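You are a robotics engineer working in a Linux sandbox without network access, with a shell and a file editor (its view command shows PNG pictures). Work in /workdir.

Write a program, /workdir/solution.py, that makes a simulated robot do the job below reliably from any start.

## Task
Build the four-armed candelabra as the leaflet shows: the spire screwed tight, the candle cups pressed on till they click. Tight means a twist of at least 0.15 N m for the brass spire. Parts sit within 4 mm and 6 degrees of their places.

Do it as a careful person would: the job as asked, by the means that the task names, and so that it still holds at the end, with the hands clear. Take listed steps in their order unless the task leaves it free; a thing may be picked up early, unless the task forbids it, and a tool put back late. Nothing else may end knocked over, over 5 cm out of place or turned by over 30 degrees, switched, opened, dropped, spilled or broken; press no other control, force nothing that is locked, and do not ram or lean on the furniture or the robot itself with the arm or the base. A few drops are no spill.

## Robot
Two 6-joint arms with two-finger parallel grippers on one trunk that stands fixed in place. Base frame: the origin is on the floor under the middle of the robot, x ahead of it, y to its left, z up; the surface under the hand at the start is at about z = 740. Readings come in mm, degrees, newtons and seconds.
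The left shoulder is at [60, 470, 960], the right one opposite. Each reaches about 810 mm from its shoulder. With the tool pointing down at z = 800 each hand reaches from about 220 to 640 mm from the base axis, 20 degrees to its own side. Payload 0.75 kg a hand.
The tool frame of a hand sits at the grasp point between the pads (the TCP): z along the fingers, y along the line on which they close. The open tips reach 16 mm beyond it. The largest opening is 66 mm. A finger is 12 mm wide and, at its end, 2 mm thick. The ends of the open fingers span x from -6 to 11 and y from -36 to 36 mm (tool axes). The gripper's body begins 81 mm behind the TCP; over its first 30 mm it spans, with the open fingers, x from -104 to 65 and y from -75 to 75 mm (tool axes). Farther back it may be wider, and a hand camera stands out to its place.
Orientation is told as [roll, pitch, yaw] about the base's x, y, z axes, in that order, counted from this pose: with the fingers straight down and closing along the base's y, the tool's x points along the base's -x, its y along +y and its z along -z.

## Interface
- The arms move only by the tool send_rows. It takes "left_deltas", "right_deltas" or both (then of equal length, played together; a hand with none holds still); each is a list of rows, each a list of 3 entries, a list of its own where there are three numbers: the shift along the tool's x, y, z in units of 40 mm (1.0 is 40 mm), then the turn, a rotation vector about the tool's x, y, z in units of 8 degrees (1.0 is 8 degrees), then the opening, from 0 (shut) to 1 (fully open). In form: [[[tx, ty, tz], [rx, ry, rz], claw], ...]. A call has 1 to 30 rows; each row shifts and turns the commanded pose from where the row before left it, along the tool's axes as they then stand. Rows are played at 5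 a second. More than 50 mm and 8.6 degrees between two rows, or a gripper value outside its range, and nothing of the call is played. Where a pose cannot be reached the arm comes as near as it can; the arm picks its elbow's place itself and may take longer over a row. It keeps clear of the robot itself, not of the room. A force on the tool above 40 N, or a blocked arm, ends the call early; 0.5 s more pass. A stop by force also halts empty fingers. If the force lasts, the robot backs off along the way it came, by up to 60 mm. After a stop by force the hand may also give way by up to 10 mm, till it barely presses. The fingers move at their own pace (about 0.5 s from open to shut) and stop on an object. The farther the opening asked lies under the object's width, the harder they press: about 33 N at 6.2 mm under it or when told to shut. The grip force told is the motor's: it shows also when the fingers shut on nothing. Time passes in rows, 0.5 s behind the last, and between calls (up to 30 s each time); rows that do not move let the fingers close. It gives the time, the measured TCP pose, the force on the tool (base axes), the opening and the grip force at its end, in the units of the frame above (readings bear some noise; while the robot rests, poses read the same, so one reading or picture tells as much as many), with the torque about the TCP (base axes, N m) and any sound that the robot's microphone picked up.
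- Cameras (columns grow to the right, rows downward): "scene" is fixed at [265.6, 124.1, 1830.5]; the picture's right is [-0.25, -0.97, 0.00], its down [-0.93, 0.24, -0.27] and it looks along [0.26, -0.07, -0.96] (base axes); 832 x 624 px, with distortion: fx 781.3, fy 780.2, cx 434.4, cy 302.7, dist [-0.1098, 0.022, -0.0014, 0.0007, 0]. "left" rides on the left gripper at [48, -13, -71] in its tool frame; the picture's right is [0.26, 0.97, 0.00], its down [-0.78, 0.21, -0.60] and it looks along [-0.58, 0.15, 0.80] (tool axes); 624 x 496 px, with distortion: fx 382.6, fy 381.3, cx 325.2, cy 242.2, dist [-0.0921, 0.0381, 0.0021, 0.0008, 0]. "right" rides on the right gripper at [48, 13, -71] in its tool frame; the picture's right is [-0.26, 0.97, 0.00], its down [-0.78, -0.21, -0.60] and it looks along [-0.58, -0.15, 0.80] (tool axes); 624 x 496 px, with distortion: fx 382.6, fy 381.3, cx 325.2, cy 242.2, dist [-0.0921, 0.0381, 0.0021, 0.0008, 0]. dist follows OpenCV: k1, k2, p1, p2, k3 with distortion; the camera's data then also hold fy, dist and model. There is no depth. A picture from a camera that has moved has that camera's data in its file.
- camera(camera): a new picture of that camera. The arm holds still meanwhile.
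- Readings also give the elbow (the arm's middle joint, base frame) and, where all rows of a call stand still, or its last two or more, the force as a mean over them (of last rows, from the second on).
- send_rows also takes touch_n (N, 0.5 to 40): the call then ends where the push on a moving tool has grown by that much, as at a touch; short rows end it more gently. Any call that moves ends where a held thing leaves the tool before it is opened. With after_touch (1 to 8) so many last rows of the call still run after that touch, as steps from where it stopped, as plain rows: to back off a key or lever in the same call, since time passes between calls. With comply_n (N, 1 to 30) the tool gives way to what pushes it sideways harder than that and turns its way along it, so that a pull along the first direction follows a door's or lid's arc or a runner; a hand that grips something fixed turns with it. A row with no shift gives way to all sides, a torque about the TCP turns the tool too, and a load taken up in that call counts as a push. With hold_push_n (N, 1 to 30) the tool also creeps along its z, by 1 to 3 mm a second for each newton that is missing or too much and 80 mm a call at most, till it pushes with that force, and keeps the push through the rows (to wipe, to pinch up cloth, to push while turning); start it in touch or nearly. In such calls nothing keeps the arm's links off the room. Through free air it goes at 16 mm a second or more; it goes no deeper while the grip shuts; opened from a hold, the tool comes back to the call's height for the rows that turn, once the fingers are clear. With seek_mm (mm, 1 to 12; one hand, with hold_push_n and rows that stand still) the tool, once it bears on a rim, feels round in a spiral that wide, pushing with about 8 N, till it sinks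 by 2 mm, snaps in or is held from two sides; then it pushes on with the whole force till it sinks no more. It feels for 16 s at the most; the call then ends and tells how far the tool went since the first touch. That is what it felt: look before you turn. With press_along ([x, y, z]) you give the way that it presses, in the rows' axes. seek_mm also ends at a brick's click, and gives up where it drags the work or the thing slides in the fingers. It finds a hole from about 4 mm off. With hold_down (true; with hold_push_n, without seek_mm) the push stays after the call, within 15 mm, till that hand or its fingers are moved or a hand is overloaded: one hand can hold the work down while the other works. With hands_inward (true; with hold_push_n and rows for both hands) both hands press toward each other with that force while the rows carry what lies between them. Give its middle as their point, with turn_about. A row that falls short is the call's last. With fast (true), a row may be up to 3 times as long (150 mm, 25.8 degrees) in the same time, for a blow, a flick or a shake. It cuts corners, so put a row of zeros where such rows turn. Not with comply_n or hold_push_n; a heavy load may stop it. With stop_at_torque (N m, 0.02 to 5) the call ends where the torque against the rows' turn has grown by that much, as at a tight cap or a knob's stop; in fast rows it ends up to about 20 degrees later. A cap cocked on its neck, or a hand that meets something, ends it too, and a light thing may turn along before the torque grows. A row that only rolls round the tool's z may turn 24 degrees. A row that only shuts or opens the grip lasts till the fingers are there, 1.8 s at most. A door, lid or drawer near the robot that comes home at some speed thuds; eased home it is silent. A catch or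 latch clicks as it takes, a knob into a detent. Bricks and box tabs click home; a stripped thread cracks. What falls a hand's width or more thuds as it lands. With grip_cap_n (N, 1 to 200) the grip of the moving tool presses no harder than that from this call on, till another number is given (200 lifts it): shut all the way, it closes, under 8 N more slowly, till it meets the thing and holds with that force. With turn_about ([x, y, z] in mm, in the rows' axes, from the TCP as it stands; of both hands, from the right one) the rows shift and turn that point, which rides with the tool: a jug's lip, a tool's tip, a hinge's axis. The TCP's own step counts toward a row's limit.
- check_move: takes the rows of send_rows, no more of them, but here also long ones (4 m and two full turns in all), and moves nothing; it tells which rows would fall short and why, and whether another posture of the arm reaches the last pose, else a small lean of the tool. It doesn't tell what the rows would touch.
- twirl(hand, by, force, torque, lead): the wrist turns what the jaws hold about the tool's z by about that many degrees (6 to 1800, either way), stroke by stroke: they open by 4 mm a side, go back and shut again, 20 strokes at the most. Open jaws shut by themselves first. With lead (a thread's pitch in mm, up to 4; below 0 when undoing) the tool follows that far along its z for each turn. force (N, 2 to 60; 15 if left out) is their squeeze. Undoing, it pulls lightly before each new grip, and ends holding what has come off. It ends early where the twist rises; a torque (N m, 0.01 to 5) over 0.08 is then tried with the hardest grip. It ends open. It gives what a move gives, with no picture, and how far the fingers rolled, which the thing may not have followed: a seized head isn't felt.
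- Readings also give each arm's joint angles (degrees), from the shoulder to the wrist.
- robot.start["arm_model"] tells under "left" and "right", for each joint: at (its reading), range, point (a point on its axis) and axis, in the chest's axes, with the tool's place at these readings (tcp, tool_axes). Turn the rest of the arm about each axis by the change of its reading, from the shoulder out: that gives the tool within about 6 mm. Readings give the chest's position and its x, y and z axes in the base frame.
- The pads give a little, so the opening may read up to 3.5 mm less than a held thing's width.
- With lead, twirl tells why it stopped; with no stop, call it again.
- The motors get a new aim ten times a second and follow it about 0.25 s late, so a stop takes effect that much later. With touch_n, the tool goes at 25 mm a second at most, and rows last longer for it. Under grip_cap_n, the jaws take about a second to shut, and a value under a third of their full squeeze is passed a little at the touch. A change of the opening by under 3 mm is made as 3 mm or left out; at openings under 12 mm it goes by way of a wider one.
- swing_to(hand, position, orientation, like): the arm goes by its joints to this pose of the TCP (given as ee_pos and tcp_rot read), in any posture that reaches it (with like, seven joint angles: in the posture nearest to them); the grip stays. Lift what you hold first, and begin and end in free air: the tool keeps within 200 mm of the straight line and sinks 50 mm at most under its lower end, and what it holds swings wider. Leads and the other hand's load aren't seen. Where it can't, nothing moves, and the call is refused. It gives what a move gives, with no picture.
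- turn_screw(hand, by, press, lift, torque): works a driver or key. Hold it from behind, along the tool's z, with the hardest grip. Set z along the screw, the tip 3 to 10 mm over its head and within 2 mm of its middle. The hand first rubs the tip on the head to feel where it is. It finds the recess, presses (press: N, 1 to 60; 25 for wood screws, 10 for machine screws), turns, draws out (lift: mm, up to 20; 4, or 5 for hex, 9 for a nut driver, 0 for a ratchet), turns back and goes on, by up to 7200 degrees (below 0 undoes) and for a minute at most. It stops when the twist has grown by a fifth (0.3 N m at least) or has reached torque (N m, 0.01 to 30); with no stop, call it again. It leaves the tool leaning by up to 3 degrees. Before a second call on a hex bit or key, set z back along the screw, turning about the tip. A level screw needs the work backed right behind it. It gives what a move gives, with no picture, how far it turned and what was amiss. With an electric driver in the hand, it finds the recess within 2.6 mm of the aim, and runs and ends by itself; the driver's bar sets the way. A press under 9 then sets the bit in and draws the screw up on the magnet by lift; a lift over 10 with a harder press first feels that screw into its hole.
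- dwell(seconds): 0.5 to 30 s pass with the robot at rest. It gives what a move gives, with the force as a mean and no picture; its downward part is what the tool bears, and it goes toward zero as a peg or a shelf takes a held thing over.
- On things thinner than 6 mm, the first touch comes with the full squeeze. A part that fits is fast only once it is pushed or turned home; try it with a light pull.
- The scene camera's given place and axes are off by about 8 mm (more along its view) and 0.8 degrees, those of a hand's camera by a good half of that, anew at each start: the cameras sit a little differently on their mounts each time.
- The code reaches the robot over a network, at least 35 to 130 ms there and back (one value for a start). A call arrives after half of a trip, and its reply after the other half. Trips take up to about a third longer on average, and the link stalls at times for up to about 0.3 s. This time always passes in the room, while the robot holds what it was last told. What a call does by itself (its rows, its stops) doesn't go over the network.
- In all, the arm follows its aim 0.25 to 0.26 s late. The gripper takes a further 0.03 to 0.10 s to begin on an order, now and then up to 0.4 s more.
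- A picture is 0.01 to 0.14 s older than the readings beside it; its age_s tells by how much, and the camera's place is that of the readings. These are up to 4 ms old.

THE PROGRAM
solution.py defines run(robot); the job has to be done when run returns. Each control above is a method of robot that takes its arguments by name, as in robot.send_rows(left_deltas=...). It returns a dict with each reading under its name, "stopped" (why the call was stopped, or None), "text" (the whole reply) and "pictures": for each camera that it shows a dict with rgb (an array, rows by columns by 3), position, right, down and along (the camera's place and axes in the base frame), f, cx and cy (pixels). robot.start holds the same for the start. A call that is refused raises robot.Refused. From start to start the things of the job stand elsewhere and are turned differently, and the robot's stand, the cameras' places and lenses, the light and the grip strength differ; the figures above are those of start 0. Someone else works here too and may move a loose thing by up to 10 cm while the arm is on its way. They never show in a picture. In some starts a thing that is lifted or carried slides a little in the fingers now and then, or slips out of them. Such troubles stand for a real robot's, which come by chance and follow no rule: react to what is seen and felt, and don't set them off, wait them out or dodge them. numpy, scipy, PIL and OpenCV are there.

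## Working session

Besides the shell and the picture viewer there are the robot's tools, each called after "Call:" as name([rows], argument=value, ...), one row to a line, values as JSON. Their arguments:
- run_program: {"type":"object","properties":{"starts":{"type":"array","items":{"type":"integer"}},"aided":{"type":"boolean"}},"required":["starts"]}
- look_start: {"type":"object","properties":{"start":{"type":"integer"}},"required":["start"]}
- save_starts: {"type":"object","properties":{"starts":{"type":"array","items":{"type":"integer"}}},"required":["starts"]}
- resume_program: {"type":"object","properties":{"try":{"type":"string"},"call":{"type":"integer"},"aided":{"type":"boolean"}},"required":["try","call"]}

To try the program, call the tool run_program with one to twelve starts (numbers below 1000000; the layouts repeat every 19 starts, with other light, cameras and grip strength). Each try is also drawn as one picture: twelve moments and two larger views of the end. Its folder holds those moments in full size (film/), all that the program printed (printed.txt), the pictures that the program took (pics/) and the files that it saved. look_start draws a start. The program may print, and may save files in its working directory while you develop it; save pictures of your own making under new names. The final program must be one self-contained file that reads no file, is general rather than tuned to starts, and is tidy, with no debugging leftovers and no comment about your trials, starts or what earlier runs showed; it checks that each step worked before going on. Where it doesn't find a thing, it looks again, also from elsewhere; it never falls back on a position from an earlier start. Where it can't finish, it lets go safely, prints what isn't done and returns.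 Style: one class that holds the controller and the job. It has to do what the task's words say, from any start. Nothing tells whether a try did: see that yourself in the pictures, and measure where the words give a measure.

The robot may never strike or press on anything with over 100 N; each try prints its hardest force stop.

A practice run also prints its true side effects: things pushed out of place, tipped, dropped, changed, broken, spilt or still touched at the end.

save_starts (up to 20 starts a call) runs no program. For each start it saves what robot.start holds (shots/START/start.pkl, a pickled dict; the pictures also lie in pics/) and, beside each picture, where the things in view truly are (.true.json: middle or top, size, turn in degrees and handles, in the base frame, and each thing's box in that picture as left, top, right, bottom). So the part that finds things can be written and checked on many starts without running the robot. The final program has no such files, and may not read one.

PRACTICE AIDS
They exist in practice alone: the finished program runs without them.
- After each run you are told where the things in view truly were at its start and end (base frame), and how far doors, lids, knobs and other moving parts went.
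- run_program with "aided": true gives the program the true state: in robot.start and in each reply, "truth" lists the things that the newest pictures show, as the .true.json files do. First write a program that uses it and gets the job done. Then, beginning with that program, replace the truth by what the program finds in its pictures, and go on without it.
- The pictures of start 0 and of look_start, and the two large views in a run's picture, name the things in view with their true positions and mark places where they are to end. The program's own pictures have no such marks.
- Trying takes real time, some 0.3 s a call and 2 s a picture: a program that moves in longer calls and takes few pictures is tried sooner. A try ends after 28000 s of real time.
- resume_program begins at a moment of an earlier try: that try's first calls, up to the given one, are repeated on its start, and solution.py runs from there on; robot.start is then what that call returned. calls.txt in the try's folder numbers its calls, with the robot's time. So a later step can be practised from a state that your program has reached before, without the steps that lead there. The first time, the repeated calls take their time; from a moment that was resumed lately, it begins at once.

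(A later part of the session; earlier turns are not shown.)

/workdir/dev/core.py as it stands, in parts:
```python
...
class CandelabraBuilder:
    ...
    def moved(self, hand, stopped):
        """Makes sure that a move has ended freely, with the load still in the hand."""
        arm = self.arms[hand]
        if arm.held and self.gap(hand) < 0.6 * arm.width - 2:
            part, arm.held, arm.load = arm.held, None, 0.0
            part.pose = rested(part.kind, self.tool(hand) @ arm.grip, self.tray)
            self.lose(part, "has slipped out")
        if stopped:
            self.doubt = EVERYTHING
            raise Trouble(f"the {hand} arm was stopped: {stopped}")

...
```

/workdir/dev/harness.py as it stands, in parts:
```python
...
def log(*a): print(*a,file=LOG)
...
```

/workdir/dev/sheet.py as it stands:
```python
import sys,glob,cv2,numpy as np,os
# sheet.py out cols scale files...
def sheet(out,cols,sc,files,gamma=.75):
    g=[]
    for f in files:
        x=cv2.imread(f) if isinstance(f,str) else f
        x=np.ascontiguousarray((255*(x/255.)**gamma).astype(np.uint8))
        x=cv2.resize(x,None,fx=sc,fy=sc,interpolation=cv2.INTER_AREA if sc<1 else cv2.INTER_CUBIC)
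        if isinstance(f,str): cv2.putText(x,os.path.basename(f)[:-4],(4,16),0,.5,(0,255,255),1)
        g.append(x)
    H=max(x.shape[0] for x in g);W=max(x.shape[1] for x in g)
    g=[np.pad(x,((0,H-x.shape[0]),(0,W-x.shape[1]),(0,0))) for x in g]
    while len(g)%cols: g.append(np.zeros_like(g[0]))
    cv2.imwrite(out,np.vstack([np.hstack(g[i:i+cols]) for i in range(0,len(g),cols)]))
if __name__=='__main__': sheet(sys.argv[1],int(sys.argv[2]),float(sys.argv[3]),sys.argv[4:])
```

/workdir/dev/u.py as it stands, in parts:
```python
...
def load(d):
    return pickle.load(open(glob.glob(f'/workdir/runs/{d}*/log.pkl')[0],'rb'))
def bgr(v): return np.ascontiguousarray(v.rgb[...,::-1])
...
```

```bash
cd /workdir && cat dev/x75.py dev/st.py; sed -n 266,280p src/o_job.py; grep -n "sight seat\|ENTERED\|TROUBLE\|take \|WITHDRAW" runs/036_start75/log.txt | awk -F'[][]' '$2>=380' | head -90 | cut -c1-210
```

```text
from st import *
get,ns=views_of('036_start75')
def sight(b,hand,views,seat,slide,hosts,slack):
    arm=b.arms[hand]; arm.q=views[0].motors[hand]
    b.regard(hand,views[:2])
    held=b.held_belief(hand); sl=[0.2]+[slack]*(len(views)-1)
    shape, pose = joint_shape(hosts), facing(b.tray[:3, 2], hosts[0].pose[:3, 0], hosts[0].pose[:3, 3])
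    w=fit([belief(shape, pose, (8, 8, 5, 0.004, 0.004, 0.02), pose), copy(held)], views, (9,6,3,2), cover_of([]), sl, 400); move_together(hosts,w.pose)
    frame, cover = hosts[0].pose, cover_of(b.standing())
    mouth = seat
    shape = solid([cropped(moved(SHAPES[p.kind], invert(frame) @ p.pose), mouth[:3, 3], MOUTH_RANGE) for p in hosts],rod=True)
    near = belief(shape, frame, (2, 2, 1.5, 0.015, 0.015, 0.015), frame @ mouth)
    fit([near, held], w.views, (5, 3, 2, 1.5, 1), cover[norm(cover - near.pivot[:3, 3]) > MOUTH_RANGE + 6], sl, 300)
    arm.grip = invert(b.tool(hand)) @ held.pose
    g=near.pose@seat
    print(slack,'at',b.height_over(hand,g)-[0,0,slide],f'sup {near.support:.2f} {held.support:.2f}','off',*[(a.pose-v.pose)[:3,3] for a,v in zip(near.views[1:],views[1:])],'dir',(invert(g)@views[1].pose)[:3,3])
for slack in (1.5,4,10):
    b=state('036_start75',401); hand='left'
    seat=min(b.seats('arm'),key=lambda s:s[1,3]); seat=invert(b.built[0].pose)@seat
    for n in (407,412,416,423,426,436,441,446):
        print(n,end=' '); sight(b,hand,[get(n-1),get(n)],seat,22,b.built,slack)
from u import *
def state(run,call):
    b=CandelabraBuilder.__new__(CandelabraBuilder); b.__dict__.update(pickle.load(open(glob.glob(f'/workdir/runs/{run}*/state_{call}.pkl')[0],'rb')))
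    b.furniture=furniture(b.tray,b.leaflet); b.chance=np.random.default_rng(0); b.reply={h+'_finger_gap':(a.width if a.held else a.opening) for h,a in b.arms.items()}
    return b
def tilt(T): return round(float(np.degrees(np.arccos(-T[2,2]))))
def views_of(run):
    L=load(run); d=glob.glob(f'/workdir/runs/{run}*')[0]
    fs=sorted(glob.glob(d+'/pics/*.png'),key=lambda f:int(f.split('/')[-1].split('_')[0])); fs=[f for f in fs if not f.split('/')[-1].startswith('000_')]
    js={}
    for f in fs: js.setdefault(f.split('_')[-1][:-4],[]).append((f,np.array(json.load(open(f[:-4]+'.json'))['position'])))
    b=CandelabraBuilder.__new__(CandelabraBuilder); b.arms=L['arms']; b.scene_errors=L['scene']; b.casts=L['casts']
    V={v.ncall:v for v in L['views']}; cur={c:0 for c in js}
    for v in L['views']:
        c=v.camera
        while norm(js[c][cur[c]][1]-v.told[:3,3])>0.05: cur[c]+=1
        v.file=js[c][cur[c]][0]; cur[c]+=1
    def get(n):
        v=copy(V[n]); v.rgb=cv2.imread(v.file)[...,::-1].copy(); v.maps=[]; return b.locate(v)
    return get,list(V)
def ov(v,items,centre,radius,size=400):
    c,d=project(v,centre[None]); r=min(radius*v.lens[0,0]/max(d[0],30),330); s=size/2/r; M=np.array([[s,0,size/2-s*c[0,0]],[0,s,size/2-s*c[0,1]]])
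    im=cv2.warpAffine(np.ascontiguousarray(v.rgb[...,::-1]),M,(size,size),flags=cv2.INTER_CUBIC)
    for (sh,T),col in zip(items,((0,0,255),(255,255,0),(0,255,0))):
        P,A,O=outline(sh,carry(invert(T),v.pose[None,:3,3])[0],int(150*max(1,sh.reach/radius)**1.5)); P=carry(T,P)
        if len(P):
            for p in project(v,P[in_sight(v,P)])[0]@M[:,:2].T+M[:,2]: cv2.circle(im,(int(p[0]*16),int(p[1]*16)),14,col,-1,cv2.LINE_AA,4)
    return im
def show(ims,n=4):
    ims=list(ims)
    while len(ims)%n: ims.append(ims[0]*0)
    cv2.imwrite('/workdir/view/f.png',np.vstack([np.hstack(ims[i:i+n]) for i in range(0,len(ims),n)]))
def sd(a,b): d=step_between(a,b); return f'{d[:3]}{np.degrees(d[3:])}'
        self.travel(hand, shift(0, 0, LIFT - 10) @ pose @ invert(arm.grip))
        self.check_slip(hand, self.inspect(hand))
        tool = nearest_like(part.kind, pose, part.pose) @ invert(arm.grip)
        self.moved(hand, self.glide(hand, shift(0, 0, 8) @ tool, 8))
        self.moved(hand, self.glide(hand, shift(0, 0, -2.5) @ tool, 3, free=False))
        self.let_go(hand)
        part.pose = rested(part.kind, part.pose, self.tray)

    def put_aside(self, hand):
        part = self.arms[hand].held
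        move = self.plan_aside(part)
        if not move:
            raise Trouble(f"the {part.kind} cannot be set down")
        self.set_down(hand, move.end)
        if not move.steady:
135:[390]   sight seat 0.24/190 [ 0.1 -0.   0.1][-0.1  0.  -0. ] held 0.26/363 [-0.   0.2 -0.1][ 0.3 -0.  -0.1] at [ 5.1  1.2 12.5]
138:[394]   sight seat 0.26/172 [ 0.   0.3 -0.1][-0.   0.  -0.1] held 0.28/354 [ 0.1 -0.  -0.2][ 0.1 -0.   0.1] at [1.3 0.3 4.7]
142:[400]   WITHDRAW 38.0
143:[401] TROUBLE the arm has shifted in the fingers | advance deliver install put_on enter enter sight sight check_slip
146:[407]   sight seat 0.26/191 [ 0.3  0.  -0.2][-0.   0.1 -0.1] held 0.34/413 [-0.  -0.  -0.1][ 0.  -0.  -0.1] at [-1.8  0.5 13.7]
149:[412]   sight seat 0.25/181 [0.2 0.1 0. ][-0.2  0.1 -0.1] held 0.34/402 [-0.  -0.  -0.1][ 0.1 -0.1 -0.1] at [ 0.1 -1.6  3.9]
152:[416]   sight seat 0.26/177 [0.1 0.2 0.1][-0.2  0.1 -0.2] held 0.34/380 [ 0.  -0.  -0.1][-0.   0.1 -0.1] at [ 0.7 -0.4  4. ]
153:[416]   WITHDRAW 27.0
156:[419]   sight seat 0.25/189 [ 0.2  0.2 -0. ][-0.   0.1 -0.1] held 0.34/388 [0.  0.  0.1][0.  0.1 0. ] at [ 0.5  0.5 10.9]
159:[423]   sight seat 0.26/180 [ 0.1  0.2 -0. ][-0.1  0.1 -0.1] held 0.33/391 [0.  0.  0.1][0.1 0.  0. ] at [ 0.2 -0.6  4.1]
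162:[426]   sight seat 0.27/172 [0.3 0.1 0.2][-0.1  0.1 -0.1] held 0.34/383 [-0. -0. -0.][ 0.1  0.1 -0.1] at [ 2.9  1.4 -2.1]
163:[426]   WITHDRAW 27.0
166:[429]   sight seat 0.26/176 [0.2 0.2 0.1][-0.1  0.1 -0.1] held 0.34/392 [ 0.  0. -0.][ 0.1 -0.  -0. ] at [2.8 1.6 4.5]
169:[433]   sight seat 0.27/179 [0.2 0.2 0.2][-0.1  0.1 -0.1] held 0.34/389 [-0.  0. -0.][-0.   0.  -0.1] at [0.1 0.3 4.2]
172:[436]   sight seat 0.27/172 [0.3 0.2 0.2][-0.1  0.1 -0.2] held 0.33/377 [ 0.  -0.  -0.1][ 0.  0. -0.] at [ 3.   1.5 -2.3]
173:[436]   WITHDRAW 27.0
174:[437]   NOT ENTERED
175:[437]   WITHDRAW 34.0
178:[441]   sight seat 0.31/288 [0.4 0.4 0.2][-0.1 -0.3 -0.1] held 0.35/346 [ 0.  -0.1 -0.1][-0.  -0.1  0. ] at [ 4.9  3.6 14.9]
181:[446]   sight seat 0.28/210 [0.2 0.2 0.1][-0.2 -0.2 -0.2] held 0.35/346 [-0.1  0.   0. ][ 0.   0.1 -0.2] at [-0.9 -0.6  5.4]
185:[451]   WITHDRAW 38.0
186:[452] TROUBLE the arm has shifted in the fingers | advance deliver install put_on enter enter sight sight check_slip
190:[457]   sight seat 0.22/248 [ 0.2 -0.6  0.2][-0.2  0.2 -0. ] held 0.35/381 [-0.  -0.   0.1][ 0.1 -0.1  0. ] at [-0.7  0.6  9.2]
193:[460]   sight seat 0.22/232 [ 0.2 -0.6 -0.1][-0.2  0.1 -0. ] held 0.35/382 [ 0.   0.  -0.1][ 0.  -0.   0.1] at [0.6 0.5 4.3]
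196:[465]   sight seat 0.18/227 [ 0.2 -0.6 -0.2][-0.   0.1 -0.1] held 0.35/368 [ 0.  -0.  -0.1][ 0.1 -0.2  0.1] at [ 1.1  0.7 -5.2]
197:[465]   ENTERED
202:[472] take arm [520. 271. 789.] left tilt 21 at [71. -1. 26.] w 17.0 score -0.7 seat t=1574
209:[491]   sight seat 0.25/193 [-0.2  0.1  0.2][-0.   0.1 -0.1] held 0.26/371 [-0.3  0.2  0.3][ 0.1  0.1 -0.2] at [ 4.4 -2.  10. ]
212:[496]   sight seat 0.24/179 [ 0.   0.5 -0.2][-0.1  0.1 -0.1] held 0.26/371 [-0.3  0.1  0.3][-0.  -0.  -0.1] at [ 0.3 -0.4  6. ]
216:[504]   WITHDRAW 38.0
217:[505] TROUBLE the arm has shifted in the fingers | advance deliver install put_on enter enter sight sight check_slip
220:[510]   sight seat 0.25/195 [ 0.4  0.  -0. ][-0.1  0.1 -0.1] held 0.30/402 [ 0.  -0.1 -0.1][ 0.2 -0.   0. ] at [-3.2  1.5 13.1]
223:[515]   sight seat 0.27/179 [0.4 0.1 0. ][-0.2  0.1 -0.1] held 0.32/400 [-0.1  0.1  0.1][ 0.   0.1 -0.2] at [-0.8  0.8  6.1]
226:[521]   sight seat 0.26/180 [0.2 0.1 0. ][-0.2 -0.  -0.2] held 0.32/384 [-0.   0.  -0.1][ 0. -0. -0.] at [ 1.  -1.4  4. ]
227:[521]   WITHDRAW 27.0
230:[524]   sight seat 0.26/190 [0.2 0.1 0.1][-0.2  0.  -0.1] held 0.33/386 [-0.  0. -0.][ 0.   0.1 -0.2] at [ 0.7 -1.4  8.1]
233:[529]   sight seat 0.26/178 [0.2 0.  0.2][-0.2 -0.  -0.2] held 0.33/391 [0.  0.  0.1][ 0.1  0.  -0. ] at [ 1.  -0.   3.9]
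237:[534]   WITHDRAW 38.0
238:[535] TROUBLE the arm has shifted in the fingers | advance deliver install put_on enter enter sight sight check_slip
242:[540]   sight seat 0.30/234 [ 0.4 -1.3 -0.6][-0.3  0.1 -0.1] held 0.35/357 [ 0.1 -0.1 -0.2][-0.  -0.1  0.1] at [-1.7  2.4  9.9]
245:[545]   sight seat 0.30/225 [ 0.2 -0.9 -0.3][-0.3  0.2 -0. ] held 0.33/356 [ 0.1 -0.1 -0.1][-0.1 -0.1  0.1] at [-0.4 -0.7  6.7]
248:[551]   sight seat 0.25/221 [ 0.3 -1.1 -0.4][-0.3  0.1  0. ] held 0.33/333 [ 0.1 -0.1 -0.2][-0.1 -0.2  0.1] at [-0.2 -0.2 -5.6]
249:[551]   ENTERED
254:[558] take arm [521. 272. 786.] left tilt 20 at [71. -1. 26.] w 17.0 score -0.7 seat t=1840
261:[576]   sight seat 0.25/197 [-0.2  0.1  0.3][-0.1  0.1 -0.1] held 0.28/390 [-0.3  0.2  0.3][ 0.  -0.2 -0.1] at [ 1.9 -2.7  8.7]
264:[579]   sight seat 0.25/180 [-0.   0.1  0.1][-0.1  0.1 -0. ] held 0.27/376 [-0.   0.  -0.1][ 0.1 -0.1 -0. ] at [-1.1 -0.1  5. ]
268:[584]   WITHDRAW 38.0
269:[585] TROUBLE the arm has shifted in the fingers | advance deliver install put_on enter enter sight sight check_slip
272:[590]   sight seat 0.25/193 [ 0.4  0.1 -0.2][ 0.   0.1 -0.1] held 0.33/395 [ 0.  -0.  -0.1][-0.   0.  -0.1] at [-2.5  0.1 12.3]
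275:[594]   sight seat 0.25/183 [ 0.3  0.1 -0.1][-0.1  0.1 -0.1] held 0.34/395 [-0. -0. -0.][ 0.1  0.  -0. ] at [ 0.  -0.1  6.1]
279:[600]   WITHDRAW 38.0
280:[601] TROUBLE the arm has shifted in the fingers | advance deliver install put_on enter enter sight sight check_slip
284:[608]   sight seat 0.30/244 [ 0.2 -1.7 -0.1][-0.3  0.2 -0.1] held 0.33/359 [ 0.  -0.1 -0.2][ 0.2 -0.1  0.1] at [-0.1  2.3 10.1]
287:[613]   sight seat 0.28/230 [ 0.2 -2.1 -0.1][-0.2  0.1 -0.1] held 0.34/360 [ 0.  -0.  -0.1][ 0.2 -0.   0.1] at [-0.   0.   2.4]
290:[617]   sight seat 0.25/227 [ 0.3 -2.1 -0.3][-0.2  0.1 -0.1] held 0.34/355 [ 0.1 -0.  -0.2][ 0.2 -0.3  0.1] at [ 0.7 -0.2 -0.7]
291:[617]   WITHDRAW 27.0
294:[620]   sight seat 0.29/236 [ 0.3 -1.8 -0.2][-0.2  0.1 -0.1] held 0.34/356 [ 0.  -0.  -0.1][ 0.  -0.   0.1] at [ 1.6 -1.1  4.6]
297:[626]   sight seat 0.24/227 [ 0.1 -1.1 -0.2][-0.2  0.   0. ] held 0.32/347 [ 0.  -0.  -0.1][ 0.2 -0.2  0.1] at [ 0.8 -0.7 -1. ]
298:[626]   WITHDRAW 27.0
301:[629]   sight seat 0.28/236 [ 0.3 -1.7 -0.3][-0.2  0.1 -0.1] held 0.32/350 [0.  0.  0.1][-0.1  0.1  0.1] at [ 0.5 -0.5  6.4]
304:[635]   sight seat 0.27/225 [ 0.3 -2.1 -0.4][-0.1  0.  -0.1] held 0.32/340 [ 0.   0.  -0.1][ 0.1 -0.   0.1] at [ 1.8 -1.3 -1.3]
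305:[635]   WITHDRAW 27.0
306:[636]   NOT ENTERED
307:[636]   WITHDRAW 34.0
310:[640]   sight seat 0.32/240 [ 0.9 -2.  -1.2][-0.4  0.1 -0. ] held 0.37/356 [-0.  -0.  -0.1][-0. -0.  0.] at [ 1.9 -3.9 14.7]
313:[645]   sight seat 0.30/228 [ 0.6 -1.9 -1.1][-0.3  0.1 -0.1] held 0.34/339 [ 0.   0.1 -0.1][ 0.1 -0.1  0.1] at [ 0.3 -1.8  6.1]
316:[649]   sight seat 0.24/225 [ 0.5 -1.7 -0.9][-0.1 -0.   0. ] held 0.35/330 [ 0.1 -0.  -0.2][ 0.3 -0.1  0.2] at [ 0.8 -0.4 -0.4]
317:[649]   WITHDRAW 27.0
320:[652]   sight seat 0.30/225 [ 0.6 -1.8 -1. ][-0.4  0.1 -0. ] held 0.34/338 [-0.   0.1 -0.1][-0.3  0.  -0.1] at [-0.6 -0.9  7. ]
323:[658]   sight seat 0.26/225 [ 0.4 -1.6 -0.9][-0.2  0.  -0. ] held 0.33/290 [ 0.1  0.  -0.2][ 0.2 -0.2  0.2] at [-0.2 -0.1 -5.2]
324:[658]   ENTERED
329:[665] take arm [521. 272. 790.] left tilt 20 at [71. -1. 26.] w 17.0 score -0.7 seat t=2159
336:[683]   sight seat 0.26/220 [0.5 0.4 0.2][-0.2 -0.1  0.2] held 0.33/406 [-0.2  0.2  0.2][ 0.1  0.1 -0.4] at [ 2.9 -0.6  8.7]
339:[688]   sight seat 0.27/199 [0.4 0.5 0.2][-0.1 -0.1  0.1] held 0.31/403 [ 0.  -0.  -0.2][ 0.1 -0.3  0. ] at [0.4 1.1 3.6]
343:[693]   WITHDRAW 38.0
344:[694] TROUBLE the arm has shifted in the fingers | advance deliver install put_on enter enter sight sight check_slip
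347:[700]   sight seat 0.25/189 [-0.2  0.3  0.2][-0.1  0.1 -0. ] held 0.29/354 [-0.1  0.1  0.2][ 0.3 -0.  -0.1] at [ 1.5 -1.1 14.6]
350:[703]   sight seat 0.24/175 [-0.2  0.2  0. ][-0.2 -0.  -0. ] held 0.26/349 [ 0.  -0.  -0.1][ 0.  -0.1 -0. ] at [ 0.4 -0.1  5.3]
353:[709]   sight seat 0.26/149 [-0.2  0.2 -0. ][0.1 0.  0. ] held 0.27/341 [ 0.1 -0.  -0.1][-0.  -0.1  0. ] at [0.6 1.3 3.4]
354:[709]   WITHDRAW 27.0
357:[712]   sight seat 0.25/178 [-0.2  0.1  0.1][-0.2  0.1  0. ] held 0.26/348 [ 0. -0. -0.][-0. -0. -0.] at [1.9 1.4 6.9]
360:[717]   sight seat 0.26/171 [-0.2  0.4  0.2][-0.2  0.  -0.1] held 0.24/341 [0.  0.  0.1][0.1 0.1 0.1] at [-0.5  1.3  6.9]
363:[723]   sight seat 0.27/151 [-0.1  0.2  0. ][ 0. -0. -0.] held 0.28/341 [ 0.  -0.  -0.1][ 0. -0.  0.] at [0.4 1.1 3.2]
364:[723]   WITHDRAW 27.0
367:[726]   sight seat 0.24/180 [-0.   0.1  0.1][-0.3  0.  -0. ] held 0.26/345 [ 0.  0. -0.][-0.2  0.  -0. ] at [1.3 1.2 8. ]
370:[731]   sight seat 0.26/176 [-0.2  0.2  0. ][-0.2  0.1 -0.1] held 0.29/346 [ 0.  -0.  -0.1][-0.  -0.1  0.1] at [-1.9 -1.4  4.5]
373:[736]   sight seat 0.26/150 [-0.2  0.4  0.1][-0.1 -0.1 -0. ] held 0.28/336 [ 0.  0. -0.][-0.   0.1  0.1] at [-0.2  0.7  3.3]
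374:[736]   WITHDRAW 27.0
375:[737]   NOT ENTERED
376:[737]   WITHDRAW 34.0
```

```bash
cd /workdir && grep -H "TROUBLE" runs/03[3-6]_*/log.txt | sed -e 's/.*TROUBLE //' | cut -d'|' -f1 | sort | uniq -c | sort -rn; grep -H "slipped out" runs/0[23]*/log.txt | cut -c1-200; cat > dev/slips.py <<'E'
from u import *
import re
for f in sorted(glob.glob('/workdir/runs/0[23]*/log.txt')):
    for l in open(f):
        if 'slipped out' in l:
            n=int(l[1:l.index(']')]); d=f[:-8]
            try: L=pickle.load(open(d+'/log.pkl','rb'))
            except Exception as e: print(d,'no log'); continue
            c=[x for x in L['calls'] if x[0]<=n][-3:]
            print(d[-14:],l.strip()[:110],[(round(x[3]['left_finger_gap'],1),round(x[3]['right_finger_gap'],1)) for x in c])
E
cd dev && python slips.py
```

```text
     31 the arm has shifted in the fingers 
      7 the pan has not stayed on its seat 
      6 the arm does not go on 
      5 the pan has slipped out 
      5 the cup does not go on 
      5 the arm has slipped out 
      2 the spire has slipped out 
      2 the pan was missed by the fingers 
      2 the pan has shifted in the fingers 
      2 the pan has been pushed to a better place 
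      2 the hub is not where it was 
      2 the cup was missed by the fingers 
      2 the cup has slipped out 
      2 the cup has shifted in the fingers 
      2 the arm is not where it was 
      1 the spire has been pushed to a better place 
      1 the left arm was stopped: stopped in row 8 (left hand): the force on the tool passed its limit at 40 N (the readings are from after the stop); the commanded pose is now the measured one 
      1 the left arm was stopped: stopped in row 7 (left hand): the force on the tool passed its limit at 41 N (the readings are from after the stop); the commanded pose is now the measured one 
      1 the knop is not where it was 
      1 a straight move is out of reach 
runs/029_start3/log.txt:[593] TROUBLE the arm has slipped out | advance set_down set_down put_on travel go moved lose
runs/029_start3/log.txt:[1126] TROUBLE the cup has slipped out | advance fetch free_up lift moved lose
runs/029_start9/log.txt:[775] TROUBLE the arm has slipped out | advance put_aside set_down set_down put_on moved lose
runs/032_start25/log.txt:[785] TROUBLE the pan has slipped out | advance deliver install put_on travel go moved lose
runs/033_start21/log.txt:[630] TROUBLE the pan has slipped out | advance deliver install put_on travel go moved lose
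runs/033_start21/log.txt:[812] TROUBLE the pan has slipped out | advance deliver put_aside set_down set_down moved lose
runs/033_start21/log.txt:[887] TROUBLE the pan has slipped out | advance fetch free_up lift moved lose
runs/033_start25/log.txt:[673] TROUBLE the pan has slipped out | advance fetch lift moved lose
runs/033_start31/log.txt:[748] TROUBLE the arm has slipped out | advance fetch lift moved lose
runs/033_start31/log.txt:[1016] TROUBLE the cup has slipped out | advance deliver install put_on travel go moved lose
runs/033_start31/log.txt:[1121] TROUBLE the cup has slipped out | advance deliver install put_on travel go moved lose
runs/034_start24/log.txt:[384] TROUBLE the spire has slipped out | advance fetch lift moved lose
runs/035_start39/log.txt:[646] TROUBLE the arm has slipped out | advance deliver set_down set_down put_on travel go moved lose
runs/035_start40/log.txt:[457] TROUBLE the arm has slipped out | advance fetch lift moved lose
runs/035_start40/log.txt:[574] TROUBLE the arm has slipped out | advance fetch lift moved lose
runs/035_start49/log.txt:[287] TROUBLE the arm has slipped out | advance fetch free_up rake_nearer shove shove moved lose
runs/035_start51/log.txt:[214] TROUBLE the spire has slipped out | advance fetch lift moved lose
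runs/036_start64/log.txt:[635] TROUBLE the pan has slipped out | advance deliver install put_on drive_home slide_on slide_on moved lose
uns/029_start3 [593] TROUBLE the arm has slipped out | advance set_down set_down put_on travel go moved lose [(14.8, 65.7), (14.2, 65.7), (0.0, 65.7)]
uns/029_start3 [1126] TROUBLE the cup has slipped out | advance fetch free_up lift moved lose [(66.0, 49.9), (66.0, 34.9), (66.0, 4.6)]
uns/029_start9 [775] TROUBLE the arm has slipped out | advance put_aside set_down set_down put_on moved lose [(12.2, 66.0), (12.2, 66.0), (0.0, 65.8)]
ns/032_start25 [785] TROUBLE the pan has slipped out | advance deliver install put_on travel go moved lose [(65.9, 45.4), (65.9, 45.4), (65.9, 0.0)]
ns/033_start21 [630] TROUBLE the pan has slipped out | advance deliver install put_on travel go moved lose [(65.8, 45.1), (65.8, 45.1), (65.8, 0.0)]
ns/033_start21 [812] TROUBLE the pan has slipped out | advance deliver put_aside set_down set_down moved lose [(65.8, 44.0), (65.8, 44.0), (65.8, 0.0)]
ns/033_start21 [887] TROUBLE the pan has slipped out | advance fetch free_up lift moved lose [(65.8, 59.9), (65.8, 42.6), (65.8, 0.0)]
ns/033_start25 [673] TROUBLE the pan has slipped out | advance fetch lift moved lose [(65.9, 63.0), (65.9, 46.4), (65.9, 0.0)]
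ns/033_start31 [748] TROUBLE the arm has slipped out | advance fetch lift moved lose [(27.8, 65.6), (13.0, 65.6), (0.0, 65.6)]
ns/033_start31 [1016] TROUBLE the cup has slipped out | advance deliver install put_on travel go moved lose [(65.9, 24.8), (65.9, 24.8), (65.9, 0.0)]
ns/033_start31 [1121] TROUBLE the cup has slipped out | advance deliver install put_on travel go moved lose [(65.9, 25.1), (65.9, 25.1), (65.9, 0.0)]
ns/034_start24 [384] TROUBLE the spire has slipped out | advance fetch lift moved lose [(37.8, 66.0), (22.9, 66.0), (0.0, 66.0)]
ns/035_start39 [646] TROUBLE the arm has slipped out | advance deliver set_down set_down put_on travel go moved lose [(16.0, 66.0), (15.8, 66.0), (0.0, 66.0)]
ns/035_start40 [457] TROUBLE the arm has slipped out | advance fetch lift moved lose [(32.9, 65.9), (16.6, 65.9), (0.0, 65.9)]
ns/035_start40 [574] TROUBLE the arm has slipped out | advance fetch lift moved lose [(32.9, 65.9), (15.5, 65.9), (0.0, 65.9)]
/workdir/runs/035_start49 no log
ns/035_start51 [214] TROUBLE the spire has slipped out | advance fetch lift moved lose [(33.0, 65.7), (18.5, 65.7), (0.0, 65.7)]
ns/036_start64 [635] TROUBLE the pan has slipped out | advance deliver install put_on drive_home slide_on slide_on moved lose [(66.0, 43.8), (66.0, 43.8), (66.0, 7.2)]
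```

```bash
cd /workdir && cat src/f_room.py | sed -n 1,200p
```

```text
# ---------------------------------------------------------------- room to move

FAR, FIELD_CELL, GRAZE = 30.0, 1.5, 1.5
PEG = solid([turned([4, 0, 4, 13, 0, 13])])
STAND = [((-400, -900, 0), (205, 900, 800)), ((-400, -360, 0), (100, 360, 2000)),
         ((-50, 360, 0), (170, 580, 1000)), ((-50, -580, 0), (170, -360, 1000))]


def distance_to_shape(shape, pose, points):
    if not hasattr(shape, "field"):
        shape.corner = shape.skin[:, :3].min(0) - FAR - 2
        cells = np.rint((shape.skin[:, :3] - shape.corner) / FIELD_CELL).astype(int)
        empty = np.ones(cells.max(0) + int(FAR / FIELD_CELL) + 2, bool)
        empty[tuple(cells.T)] = False
        shape.field = np.minimum(ndimage.distance_transform_edt(empty, FIELD_CELL), FAR).astype(np.float32)
    cells = np.rint((carry(invert(pose), points) - shape.corner) / FIELD_CELL).astype(int)
    return shape.field.ravel()[np.ravel_multi_index(np.moveaxis(cells, -1, 0), shape.field.shape, mode="clip")]


def distance_to_box(frame, low, high, points):
    local = carry(invert(frame), points)
    beyond = np.maximum(low - local, local - high)
    return norm(np.maximum(beyond, 0)) + np.minimum(beyond.max(-1), 0)


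def distances(room, points):
    """How far points lie from the room's boxes, shapes and robot blocks; FAR at the most."""
    flat = points.reshape(-1, 3)
    out, (x, y, z) = np.full(len(flat), FAR), flat.T.copy()
    lowest, highest = flat.min(0, initial=np.inf), flat.max(0, initial=-np.inf)
    for low, high, measure in room:
        if (low < highest).all() and (high > lowest).all():
            near = np.flatnonzero((z < high[2]) & (z > low[2]) & (x > low[0]) & (x < high[0]) & (y > low[1]) & (y < high[1]))
            if len(near):
                out[near] = np.minimum(out[near], measure(flat[near]))
    return out.reshape(points.shape[:-1])


def obstacle(corners, measure):
    return corners.min(0) - FAR, corners.max(0) + FAR, measure


def shape_obstacle(shape, pose):
    return obstacle(carry(pose, shape.cloud[:, :3]), partial(distance_to_shape, shape, pose))


def box_obstacle(frame, low, high):
    return obstacle(carry(frame, lattice(*zip(low, high))), partial(distance_to_box, frame, np.array(low), np.array(high)))


def block_obstacle(shape, pose):
    def measure(points):
        return (carry(invert(pose), points) @ shape.planes[:, :3].T + shape.planes[:, 3]).max(1) - 8
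    return obstacle(carry(pose, shape.corners), measure)


def furniture(tray, leaflet):
    boxes = [(tray, (-900, -1500, -300), (900, 1500, -GRAZE)), (tray, (*-TRAY_HALF, -9), (*TRAY_HALF, FELT - GRAZE)),
             (leaflet @ turn(1, rad(30)), (-2, -228, -10), (150, 228, 305))] + [(np.eye(4), *box) for box in STAND]
    return [box_obstacle(*box) for box in boxes] + [shape_obstacle(PEG, tray @ shift(x, y, FELT)) for x, y, _, _ in PEGS]


def hand_probes(tip_spacing, spacing):
    """Points on the shut hand: place, how each follows the opening, and the room that it needs."""
    finger = surface(FINGERS[0])
    finger = np.vstack([thinned(finger[finger[:, 2] > -6], tip_spacing), thinned(finger[finger[:, 2] <= -6], spacing / 2)])
    body = thinned(np.vstack([surface(b) for b in GRIPPER]), spacing)
    need = np.interp(finger[:, 2], [-60, -10, 10], [6, 2.5, 0.7])
    return np.vstack([np.c_[finger * [1, side, 1], np.full(len(finger), side / 2), need] for side in (1, -1)]
                     + [np.c_[body, np.tile([0, 9], (len(body), 1))]])


HAND_PROBES, COARSE_PROBES = hand_probes(3.5, 17), hand_probes(9, 24)
HAND_CORNERS = np.insert(np.vstack([carry(pose, b.corners) for b, pose in hand_blocks(np.eye(4), 20)]), 3, 1, axis=1)
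FOREARM_PROBES = thinned(surface(FOREARM_BLOCK)[surface(FOREARM_BLOCK)[:, 0] > -220], 26)


def hand_points(tool, gap, probes=HAND_PROBES):
    return carry(tool, probes[:, :3] + np.outer(probes[:, 3], [0, gap, 0]))


def spare_room(room, hand, q, gap, probes=HAND_PROBES, load=None):
    """By how much an arm, and the points that it carries, have more room than they need, at each posture."""
    _, wrist, tool = links(hand, q)
    points = [hand_points(tool, gap, probes), carry(wrist, FOREARM_PROBES)] + ([] if load is None else [carry(tool, load)])
    need = np.r_[probes[:, 4], np.full(len(FOREARM_PROBES), 12), np.zeros(0 if load is None else len(load))]
    return (distances(room, np.concatenate(points, -2)) - need).min(-1)


# ---------------------------------------------------------------- grasps

# Where a part may be taken: a place, the width there, the fingers' headings and skews in degrees, and a merit.
EVERY_WAY, SKEWED = range(0, 360, 15), range(-75, 91, 15)
GRIP_SITES = dict(
    foot=[((0, 0, 48), 7, [0], [0], 0), ((0, 0, 60), 7, [0], [0], -0.3)],
    stem=[((0, 0, 27), 37.4, [0], [0], 0), ((0, 0, 58), 20, [0], [0], -0.8)],
    hub=[((0, 0, 33), 24.8, [0, 22, 45, 68], [0], 0), ((0, 0, 25), 24.8, [45], [0], 0),
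         ((SOCKET, 0, 17), 18.8, range(0, 360, 30), [0], -0.8)],
    knop=[((0, 0, 17), 28.6, [0], [0], 0)],
    spire=[((0, 0, 8), 22.4, [0], [0], 0), ((0, 0, 12), 22.4, [0], [0], 0), ((0, 0, 26.5), 18.6, [0], [0], -0.1)],
    arm=[((0, 0, 7), 13, EVERY_WAY, [0], 0), ((0, 0, 15), 13, EVERY_WAY, [0], 0), ((PIN, 0, 14), 13.6, EVERY_WAY, [0], -1.3)],
    pan=[((0, 0, 8.7), 48.2, [0], [0], 0)],
    cup=[((0, 0, 21), 25, [0], [0], 0), ((0, 0, 29), 25, [0], [0], 0), ((0, 0, 3), 17.6, [0], [0], -0.8)])
# Grasps that are only good enough to fetch a part from an awkward place.
ROUGH_SITES = dict(
    foot=[], pan=[((x, 0, 8.7), 48, [0], [0], 0) for x in (-3.5, 3.5)], hub=[((0, 0, 20), 40, [0, 45], [90], 0)],
    stem=[((0, 0, z), width, [0], SKEWED[2:9], 0) for z, width in ((24, 38), (32, 38), (57, 24))],
    knop=[((0, 0, 17), 34, [0], SKEWED, 0)],
    spire=[((0, 0, z), width, [0], SKEWED[1:10], 0) for z, width in ((5, 24), (9, 24), (26, 19), (38, 8))],
    arm=[((x, 0, z), width, [75, 90, 105, 255, 270, 285], [skew, -skew], merit) for x, z, width, skew, merit in (
        (0, -12, 8, 0, 0), (0, 20, 13, 0, 0), (PIN, 12, 14, 0, 0), (PIN, 33, 7, 0, -0.5), (31, 4.5, 7, 25, -0.5),
        (17, 18, 7, 90, -0.5), (52, -15, 7, 90, -0.5))],
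    cup=[((0, 0, z), width, [0], SKEWED, 0) for z, width in ((5, 20), (19, 38), (23, 32), (28, 32))])
PAD_MIDDLE = 3.0


def pinch(points, tool, opening):
    """Where fingers that close from this opening meet the points: the width, its middle and both contact patches."""
    x, y, z = carry(invert(tool), points).T
    low, high, slant = (np.interp(z, FINGER_SLICES[::-1, 0], FINGER_SLICES[::-1, i]) for i in (1, 2, 3))
    between = (z < 15.5) & (x > low) & (x < high) & (np.abs(y) - slant < opening / 2)
    if not between.any():
        return 0, 0, []
    x, y, z, slant = x[between], y[between], z[between], slant[between]
    ends = [np.max(side * y - slant) for side in (1, -1)]
    return sum(ends), (ends[0] - ends[1]) / 2, [np.c_[x, z][side * y - slant > end - 0.6] for side, end in zip((1, -1), ends)]


@cache
def grasps(kind, rough=False):
    """The ways to hold a part: the tool's pose on it, the width, the opening beforehand, a merit and a leeway."""
    shape, found = SHAPES[kind], []
    points, back = thinned(shape.skin, 1.3)[:, :3], shift(0, 0, -np.arange(0, 40, 8.0))
    depths, offside, spares = ([8, 12, 14.5], 0.4, [12, 7]) if rough else ([2, 6, 9, 12], 0, [16, 11, 8])
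    for place, width, headings, skews, merit in GRIP_SITES[kind] * (kind != "arm" or not rough) + ROUGH_SITES[kind] * rough:
        near = points[norm(points - place) < 50]
        for heading, skew, tilt, depth in lattice(headings, skews, range(0, 170, 10), depths):
            for roll in (0, 180):
                tool = shift(*place) @ turn(2, rad(heading)) @ turn(0, rad(skew)) @ turn(1, rad(180 + tilt)) @ turn(2, rad(roll))
                tool = tool @ shift(-PAD_MIDDLE * (kind != "spire" or tilt > 0), 0, -depth)
                gap, middle, patches = pinch(near, tool, width + 12)
                if abs(middle) > 0.7 + 10 * offside or not 0.9 * width - 1 - 20 * offside < gap < width + 7:
                    continue
                tool, contact = tool @ shift(0, middle * rough, 0), np.vstack(patches)
                askew, outermost = norm(patches[0].mean(0) - patches[1].mean(0)), max(p[:, 1].mean() for p in patches)
                if askew > max(3, offside * gap) or not -14 < outermost < 13 + 2 * rough:
                    continue
                for opening in np.minimum(gap + np.array(spares), OPEN):
                    if distance_to_shape(shape, np.eye(4), hand_points(tool @ back, opening, COARSE_PROBES)).min() > 2.2:
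                        shallow = np.interp(outermost, [-14, -4, 6, 9, 12, 15], [0.5, 0, 0, 0.25, 1.2, 2.5])
                        firm = 0.1 * min(norm(contact.std(0)), 4) - 3 * rough * askew / gap
                        found.append((tool, gap, opening, merit + firm - shallow + (opening - gap) / 25, 2.0 * rough))
                        break
    return found


def grasp_table(found):
    return SimpleNamespace(**dict(zip(("tools", "widths", "openings", "merits", "leeways"), map(np.array, zip(*found)))))


def symmetries(kind):
    return turn(2, np.arange(0, 2 * np.pi - 1e-6, 2 * np.pi / (SHAPES[kind].folds or 36)))


def nearest_like(kind, pose, other):
    """Among the poses at which a part looks as at this one, the nearest to the other."""
    folds, between = SHAPES[kind].folds, invert(pose) @ other
    angle = np.arctan2(between[1, 0] - between[0, 1], between[0, 0] + between[1, 1])
    return pose @ turn(2, np.round(angle * folds / (2 * np.pi)) * 2 * np.pi / folds if folds else angle)


# The leans, in degrees, at which a part rests on a flat top.
RESTS = dict(foot=[0], stem=[0, 90], hub=[0], knop=[0, 90], spire=[0, 95], arm=[90, -90], pan=[0], cup=[0, 78])
WAITING_PLACES = [(290, 120), (290, -170), (330, 290), (330, -300), (470, 0)]
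MASS = dict(foot=0.6, stem=0.3, hub=0.35, knop=0.12, spire=0.08, arm=0.09, pan=0.05, cup=0.06)
STROKE, TIGHT, THREAD, PITCH, SPIRE_OPENING = rad(160), 0.15, 6.0, 1.0, 38.0
HOVER, LIFT, REGRASP, MOUTH_RANGE, PECK, PUSHING_GAP = 48.0, 40.0, 2.0, 48.0, 6.0, 13.0
EASY_REACH = 640.0
JOINT_LEVERS = np.array([600.0, 600.0, 450.0, 200.0, 220.0, 120.0])


def is_far(part):
    return min(norm(part.pose[:3, 3] - shoulder(hand)) for hand in HANDS) > EASY_REACH


def remoteness(kind, pose):
    """How far a pose is from the shoulder on whose side of the tray parts of this kind mostly lie."""
    return norm(pose[:3, 3] - shoulder("left" if kind == "arm" else "right"))


# How high a part stays before it is screwed or pressed home.
PROUD = dict(spire=THREAD, cup=7.0)
# How each part sits on its host, and how far it slides on.
SEATS = dict(stem=("foot", shift(0, 0, 34)[None], 152), hub=("foot", shift(0, 0, 100)[None], 86),
             knop=("foot", shift(0, 0, 140)[None], 46), spire=("foot", shift(0, 0, 174)[None], 12),
             arm=("hub", QUARTERS @ shift(SOCKET, 0, 26.7), TENON), pan=("arm", shift(PIN, 0, 24.6)[None], 20.8),
             cup=("arm", shift(PIN, 0, 34.6)[None], 10.8))
```

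```bash
cd /workdir && cat src/e_find.py; grep -H -A1 "STOCK 2" runs/03[56]_*/log.txt | grep -v "^--" | cut -c1-170
```

```text
# ---------------------------------------------------------------- finding things

CELL = 2.0
TABLE_LOW, TABLE_HIGH = np.array([216.0, -680.0, 734.0]), np.array([824.0, 600.0, 846.0])


def read_map(view, image, points):
    pixels = np.clip(np.rint(project(view, points)[0]).astype(int), 0, np.array(image.shape[::-1]) - 1)
    return image[pixels[:, 1], pixels[:, 0]]


def find_tray(views):
    """The tray's pose, from its green felt and then from its edges."""
    xs, ys = np.arange(250, 800, 4.0), np.arange(-600, 600, 4.0)
    points, green = lattice(xs, ys, [TABLE + FELT]), 0
    for view in views:
        green = green + in_sight(view, points) * (read_map(view, colour_ratios(view.rgb)[1], points) - view.cast[0] < -0.25)
    patches, _ = ndimage.label(np.reshape(green > 1, (len(xs), len(ys))))
    felt = points[patches.ravel() == np.bincount(patches[patches > 0], minlength=2)[1:].argmax() + 1]
    centre, _, angle = cv2.minAreaRect(felt[:, :2].astype(np.float32))
    guess = shift(*centre, TABLE) @ turn(2, rad((angle + 45) % 90 - 45))
    return fit([belief(make_tray(), guess, (10.0, 0.01))], views, (10, 6, 3, 2), cover_of([]), budget=400).pose


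def find_leaflet(marks):
    """The pose of the leaning leaflet's lower edge, from the marks on its print."""
    marks = marks[(marks[:, 2] > 785) & (marks[:, 2] < 1020) & (np.abs(marks[:, 0] - 290 - 0.57 * marks[:, 2]) < 70)]
    terms, weight = np.c_[np.ones(len(marks)), marks[:, 1]], np.ones(len(marks))
    ahead = marks[:, 0] - 0.57 * (marks[:, 2] - TABLE)
    for _ in range(20):
        line = np.linalg.lstsq(terms * weight[:, None], ahead * weight, rcond=None)[0]
        weight = 1 / np.hypot(1, (terms @ line - ahead) / 2)
    middle = np.mean(np.percentile(marks[weight > 0.5, 1], [0.5, 99.5]))
    return shift(line[0] + line[1] * middle, middle, TABLE) @ turn(2, -np.arctan(line[1]))


def in_chunks(table, size):
    return np.array_split(table, len(table) // size + 1)


def metal_volume(views, low, high):
    """For each cell, how well the views agree that metal is there, from 0 to 50; copper counts below zero."""
    counts = np.ceil((high - low) / (4 * CELL)).astype(int)
    volume, metal = np.zeros(counts * 4, np.int8), [colour_maps(v)[..., 3] for v in views]
    grown = [cv2.dilate(np.abs(m).astype(np.uint8), np.ones((13, 13))) for m in metal]
    for blocks in in_chunks(lattice(*map(np.arange, counts)) * 4, 3000):
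        centres = low + (blocks + 1.5) * CELL
        seen = np.array([in_sight(v, centres, margin=3.0) for v in views])
        votes = sum(s * read_map(v, m, centres) / MAP_SCALE for v, m, s in zip(views, grown, seen))
        likely = (votes > 0.6 * seen.sum(0)) & (seen.sum(0) >= 2)
        cells = (blocks[likely, None] + lattice(*[np.arange(4)] * 3)).reshape(-1, 3)
        seen, share = np.repeat(seen[:, likely], 64, 1), np.zeros((2, len(cells)))
        for view, image, mine in zip(views, metal, seen):
            found = read_map(view, image, low + cells[mine] * CELL) / MAP_SCALE
            share[:, mine] += [np.abs(found), found]
        volume[tuple(cells.T)] = (share[0] / seen.sum(0)) ** 3 * np.where(share[1] < -0.2 * share[0], -50, 50)
    return volume


def spread_out(points, count):
    """So many of the points, each as far as can be from those before it."""
    chosen, distance = [], norm(points - points.mean(0)) + 1000
    for _ in range(count):
        chosen.append(points[distance.argmax()])
        distance = np.minimum(distance, norm(points - chosen[-1]))
    return np.array(chosen)


def orientations(folds, step, most_tilt):
    """Turns, about a step apart, that look different on a shape with so many folds (0: round)."""
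    tilts = np.arange(0, most_tilt + 1e-6, step)
    ways = np.array([(t, a) for t in tilts for a in np.arange(0, 2 * np.pi - step / 2, step / max(np.sin(t), 1e-3))])
    spins = turn(2, np.arange(0, 2 * np.pi / folds - 1e-6, step) if folds else [0.0])
    return ((turn(2, ways[:, 1]) @ turn(1, ways[:, 0]))[:, None] @ spins).reshape(-1, 4, 4)


@cache
def template(kind):
    """Probes inside and around a shape, in many orientations, and the weight of each."""
    shape, (anchor, most_tilt) = SHAPES[kind], SEARCH[kind]
    cloud, tree = shape.cloud[shape.cloud[:, 2] < (28 if kind == "foot" else 99)], cKDTree(shape.cloud[:, :3])
    exposed = np.all([tree.query(cloud[:, :3] + d * cloud[:, 3:])[0] > 0.85 * d for d in (4.5, 9)], 0)
    around = spread_out(cloud[exposed], 96)
    inside = spread_out(cloud, 48)
    probes = np.vstack([inside[:, :3] - 2.2 * inside[:, 3:], around[:, :3] + 4.5 * around[:, 3:]]) - anchor
    turns = orientations(0, rad(4), rad(most_tilt)) if kind == "foot" else orientations(shape.folds, rad(15), rad(most_tilt))
    sideways = np.clip(1.05 - 1.4 * np.abs(turns[:, 2, :3] @ around[:, 3:].T), 0.02, 1)
    weights = np.hstack([np.full((len(turns), 48), 1 / 48), -0.8 * sideways / sideways.sum(1, keepdims=True)])
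    return turns @ shift(*-np.array(anchor)), np.rint(carry(turns, probes) / CELL).astype(np.int32), weights.T.astype(np.float32)


def propose(kind, volume, low, count):
    """Distinct poses at which the shape fills the volume best and has free space around it."""
    shape, (turns, probes, weights) = SHAPES[kind], template(kind)
    border = np.abs(probes).max() + 1
    field = np.pad(np.maximum(volume, 0).astype(np.uint8), border)
    offsets = (probes @ field.strides).T.astype(np.int32)
    cells = 2 * np.argwhere(ndimage.uniform_filter(volume, 3)[::2, ::2, ::2] > 19)
    seeds, field = ((cells + border) @ field.strides).astype(np.int32), field.ravel()
    if not len(seeds):
        return []

    def first_look(some):
        return sum(field[some[:, None] + offsets[k]] for k in range(5))

    tally = 16 * np.cumsum(np.bincount(first_look(seeds[::16]).ravel(), minlength=256)[::-1])[::-1]
    least = max(50, np.argmax(tally < 500000) - 1)
    seed, way = sparse.vstack([sparse.coo_matrix(first_look(some) >= least) for some in in_chunks(seeds, 100)]).nonzero()
    score = sum(field[seeds[seed] + offset[way]] * weight[way] for offset, weight in zip(offsets, weights)) / 50
    order, poses = np.argsort(-score)[:40000], []
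    found, score = shift(*(low + cells[seed[order]] * CELL).T) @ turns[way[order]], score[order]
    marks = [[0, 0, -22], [0, 0, 28], [PIN, 0, 45]] if kind == "arm" else [[0, 0, 0], [0, 0, 40]]
    places, middles = carry(found, np.array(marks)), carry(found, shape.middle[None])[:, 0]
    while len(poses) < count and len(score) and score.max() > 0.08:
        best = score.argmax()
        poses.append(found[best])
        score[norm(places - places[best]).max(1) < 12] = 0
        score[norm(middles - middles[best]) < 20] *= 0.85
    return poses


def carve(volume, low, shape, pose, margin):
    """Empties the cells in and near a shape."""
    points, cells = carry(pose, shape.cloud[:, :3]), np.argwhere(volume)
    cells = cells[norm(low + cells * CELL - points.mean(0)) < 2 * shape.reach]
    distance, nearest = cKDTree(points).query(low + cells * CELL)
    inside = np.sum((low + cells * CELL - points[nearest]) * (shape.cloud[nearest, 3:] @ pose[:3, :3].T), 1) < 0
    volume[tuple(cells[(distance < margin) | (inside & (distance < 20))].T)] = 0


def overlap(a, b):
    """The share of the smaller part that runs through the other."""
    a, b = sorted((a, b), key=lambda part: len(SHAPES[part.kind].cloud))
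    points, cloud = carry(invert(b.pose) @ a.pose, SHAPES[a.kind].inner), SHAPES[b.kind].cloud
    distance, nearest = cKDTree(cloud[:, :3]).query(points)
    return np.mean((np.sum((points - cloud[nearest, :3]) * cloud[nearest, 3:], 1) < 0) & (distance < 15) | (distance < 2))


def cover_of(parts):
    return np.vstack([np.zeros((0, 3))] + [carry(p.pose, SHAPES[p.kind].screen) for p in parts]).astype(np.float32)


def joint_shape(parts):
    """Several parts as one shape, in the frame of the first."""
    return solid([moved(SHAPES[p.kind], invert(parts[0].pose) @ p.pose) for p in parts], rod=parts[0].kind == "foot")


def move_together(parts, pose):
    """Moves the first part to this pose and the others with it."""
    change = pose @ invert(parts[0].pose)
    for part in parts:
        part.pose = change @ part.pose


def over_floor(tray, points):
    """How high points lie over the table or the tray."""
    local = carry(invert(tray), points)
    return local[..., 2] - FELT * np.all(np.abs(local[..., :2]) < TRAY_HALF, -1)


def judge(kind, pose, views, cover, tray, spans=(3, 2), budget=110):
    """A part fitted from this guess, with a merit that tells how well it explains the pictures."""
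    shape = SHAPES[kind]
    views = best_views(views, shape, pose, 6)
    cover = cover[norm(cover[:, :2] - pose[:2, 3]) < 200]
    part = fit([belief(shape, pose, (6.0, 0.25))], views, spans, cover, budget=budget)
    lowest = np.percentile(over_floor(tray, carry(part.pose, shape.cloud[:, :3])), 0.5)
    resting = np.interp(lowest, [-9, -3, 10, 14], [0.5, 1, 1, 0.85]) * (1 + 0.03 * part.pose[2, 2])
    coloured = min(1, filled(shape, part.pose, views, cover, PAINT[kind]) / 0.75)
    merit = part.support / USUAL_SUPPORT[kind] * min(1, part.count / 150) * coloured * resting
    return SimpleNamespace(kind=kind, pose=part.pose, merit=merit)


def rested(kind, pose, tray):
    """The pose moved up or down onto the floor."""
    return shift(0, 0, -np.percentile(over_floor(tray, carry(pose, SHAPES[kind].cloud[:, :3])), 0.3)) @ pose


def look_alikes(part):
    """Poses at which a part looks much the same as at its own."""
    if part.kind == "foot":
        return part.pose @ turn(2, rad([0, 22.5, 45, 67.5]))
    waist = shift(0, 0, dict(hub=13.4, pan=9, knop=17, stem=30, cup=25).get(part.kind, 0))
    return [part.pose] + [part.pose @ waist @ turn(0, np.pi) @ invert(waist)] * bool(waist[2, 3])


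def find_parts(views, wanted, volume, low, known, tray, least_merit):
    """Looks for so many parts of each kind in the volume, apart from the known ones."""
    found = []
    for part in known:
        carve(volume, low, SHAPES[part.kind], part.pose, 9 if part.kind == "foot" else 4)
    for kinds, effort, least in [(("foot", "knop"), 5, 0.7), (wanted, 4, 0.75), (wanted, 16, 0.7), (wanted, 40, 0)]:
        missing = {kind: wanted.get(kind, 0) - sum(p.kind == kind for p in found) for kind in kinds}
        cover, pool = cover_of(known + found), []
        for kind in (kind for kind in kinds if missing[kind]):
            guesses = propose(kind, PAINT[kind] * volume, low, effort + 3 * missing[kind])
            spans = (12, 8, 5, 3) if kind == "foot" else (5, 3)
            rough = sorted((judge(kind, pose, views, cover, tray, spans, 70) for pose in guesses), key=lambda p: -p.merit)
            fine = [judge(kind, pose, views, cover, tray) for p in rough[:effort // 4 + 2 * missing[kind]] for pose in look_alikes(p)]
            fine = sorted(fine, key=lambda p: -p.merit)
            pool += fine + [judge(kind, rested(kind, p.pose, tray), views, cover, tray, (3, 3, 2)) for p in fine[:2 * missing[kind]]]
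        for part in sorted(pool, key=lambda p: -p.merit):
            if missing[part.kind] and part.merit > max(least, least_merit) and all(overlap(part, p) < 0.12 for p in known + found):
                found.append(part)
                missing[part.kind] -= 1
                carve(volume, low, SHAPES[part.kind], part.pose, 9 if part.kind == "foot" else 4)
    return found


def filled(shape, pose, views, cover, paint):
    """The share of the shape's visible picture that has its colour."""
    points, found = carry(pose, shape.inner), [np.zeros(1)]
    for view in views:
        around = project(view, points[in_sight(view, points, cover)])[0][:, None] + [[-1.5, 0], [1.5, 0], [0, 1.5], [0, -1.5]]
        found += [(paint * sample(view, around)[..., 3]).max(1)] if len(around) else []
    return np.mean(np.clip(np.concatenate(found), 0, 1))


def best_views(views, shape, pose, count):
    """The views that show most of the shape, and largest."""
    points = carry(pose, shape.inner)
    worth = np.array([in_sight(v, points).mean() ** 2 * v.lens[0, 0] / norm(v.pose[:3, 3] - points[0]) for v in views])
    return [views[i] for i in np.argsort(-worth)[:count] if worth[i] > 0.1]


SHAPES = make_shapes()
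# For each kind: a point deep inside it, and the largest tilt at which it is looked for.
SEARCH = dict(foot=((0, 0, 16), 16), knop=((0, 0, 17), 180), hub=((0, 0, 25), 180), stem=((0, 0, 26), 180), pan=((0, 0, 5), 180),
              cup=((0, 0, 22), 180), spire=((0, 0, 9), 180), arm=((0, 0, 12), 180))
PAINT = dict.fromkeys(SEARCH, 1) | {"knop": -1}
COUNT = dict(foot=1, stem=1, hub=1, knop=1, spire=1, arm=4, pan=4, cup=4)
USUAL_SUPPORT = dict(foot=0.35, stem=0.46, hub=0.42, knop=0.44, spire=0.5, arm=0.46, pan=0.55, cup=0.35)
LEAST_MERIT, LEAST_SUPPORT = 0.55, 0.1
runs/035_start46/log.txt:[477] STOCK 2
runs/035_start46/log.txt-[512] search 15 (0.7,) 5s missing {}
runs/035_start49/log.txt:[287] STOCK 2
runs/035_start49/log.txt-[323] search 15 (0.7,) 8s arm[617 -45 766] spire[672 -89 756] missing {}
runs/036_start60/log.txt:[897] STOCK 2
runs/036_start60/log.txt-[932] search 15 (0.7,) 7s cup[ 677 -252  749] missing {}
runs/036_start62/log.txt:[206] STOCK 2
runs/036_start62/log.txt-[242] search 15 (0.7,) 12s arm[344 317 747] missing {'spire': 1}
runs/036_start62/log.txt:[270] STOCK 2
runs/036_start62/log.txt-[305] search 15 (0.7,) 7s spire[690 260 751] missing {}
runs/036_start68/log.txt:[303] STOCK 2
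runs/036_start68/log.txt-[338] search 15 (0.7,) 7s spire[681 -82 756] cup[ 662 -158  753] missing {}
runs/036_start68/log.txt:[370] STOCK 2
runs/036_start68/log.txt-[405] search 15 (0.7,) 5s spire[ 674 -122  756] missing {}
runs/036_start68/log.txt:[438] STOCK 2
runs/036_start68/log.txt-[457]    anchor right [13.3 18.8 15.9] [ 4.4  2.5 -5.  -1.3  2.2  0.4]
runs/036_start68/log.txt:[1252] STOCK 2
runs/036_start68/log.txt-[1288] search 15 (0.7,) 6s cup[ 663 -320  752] missing {}
```

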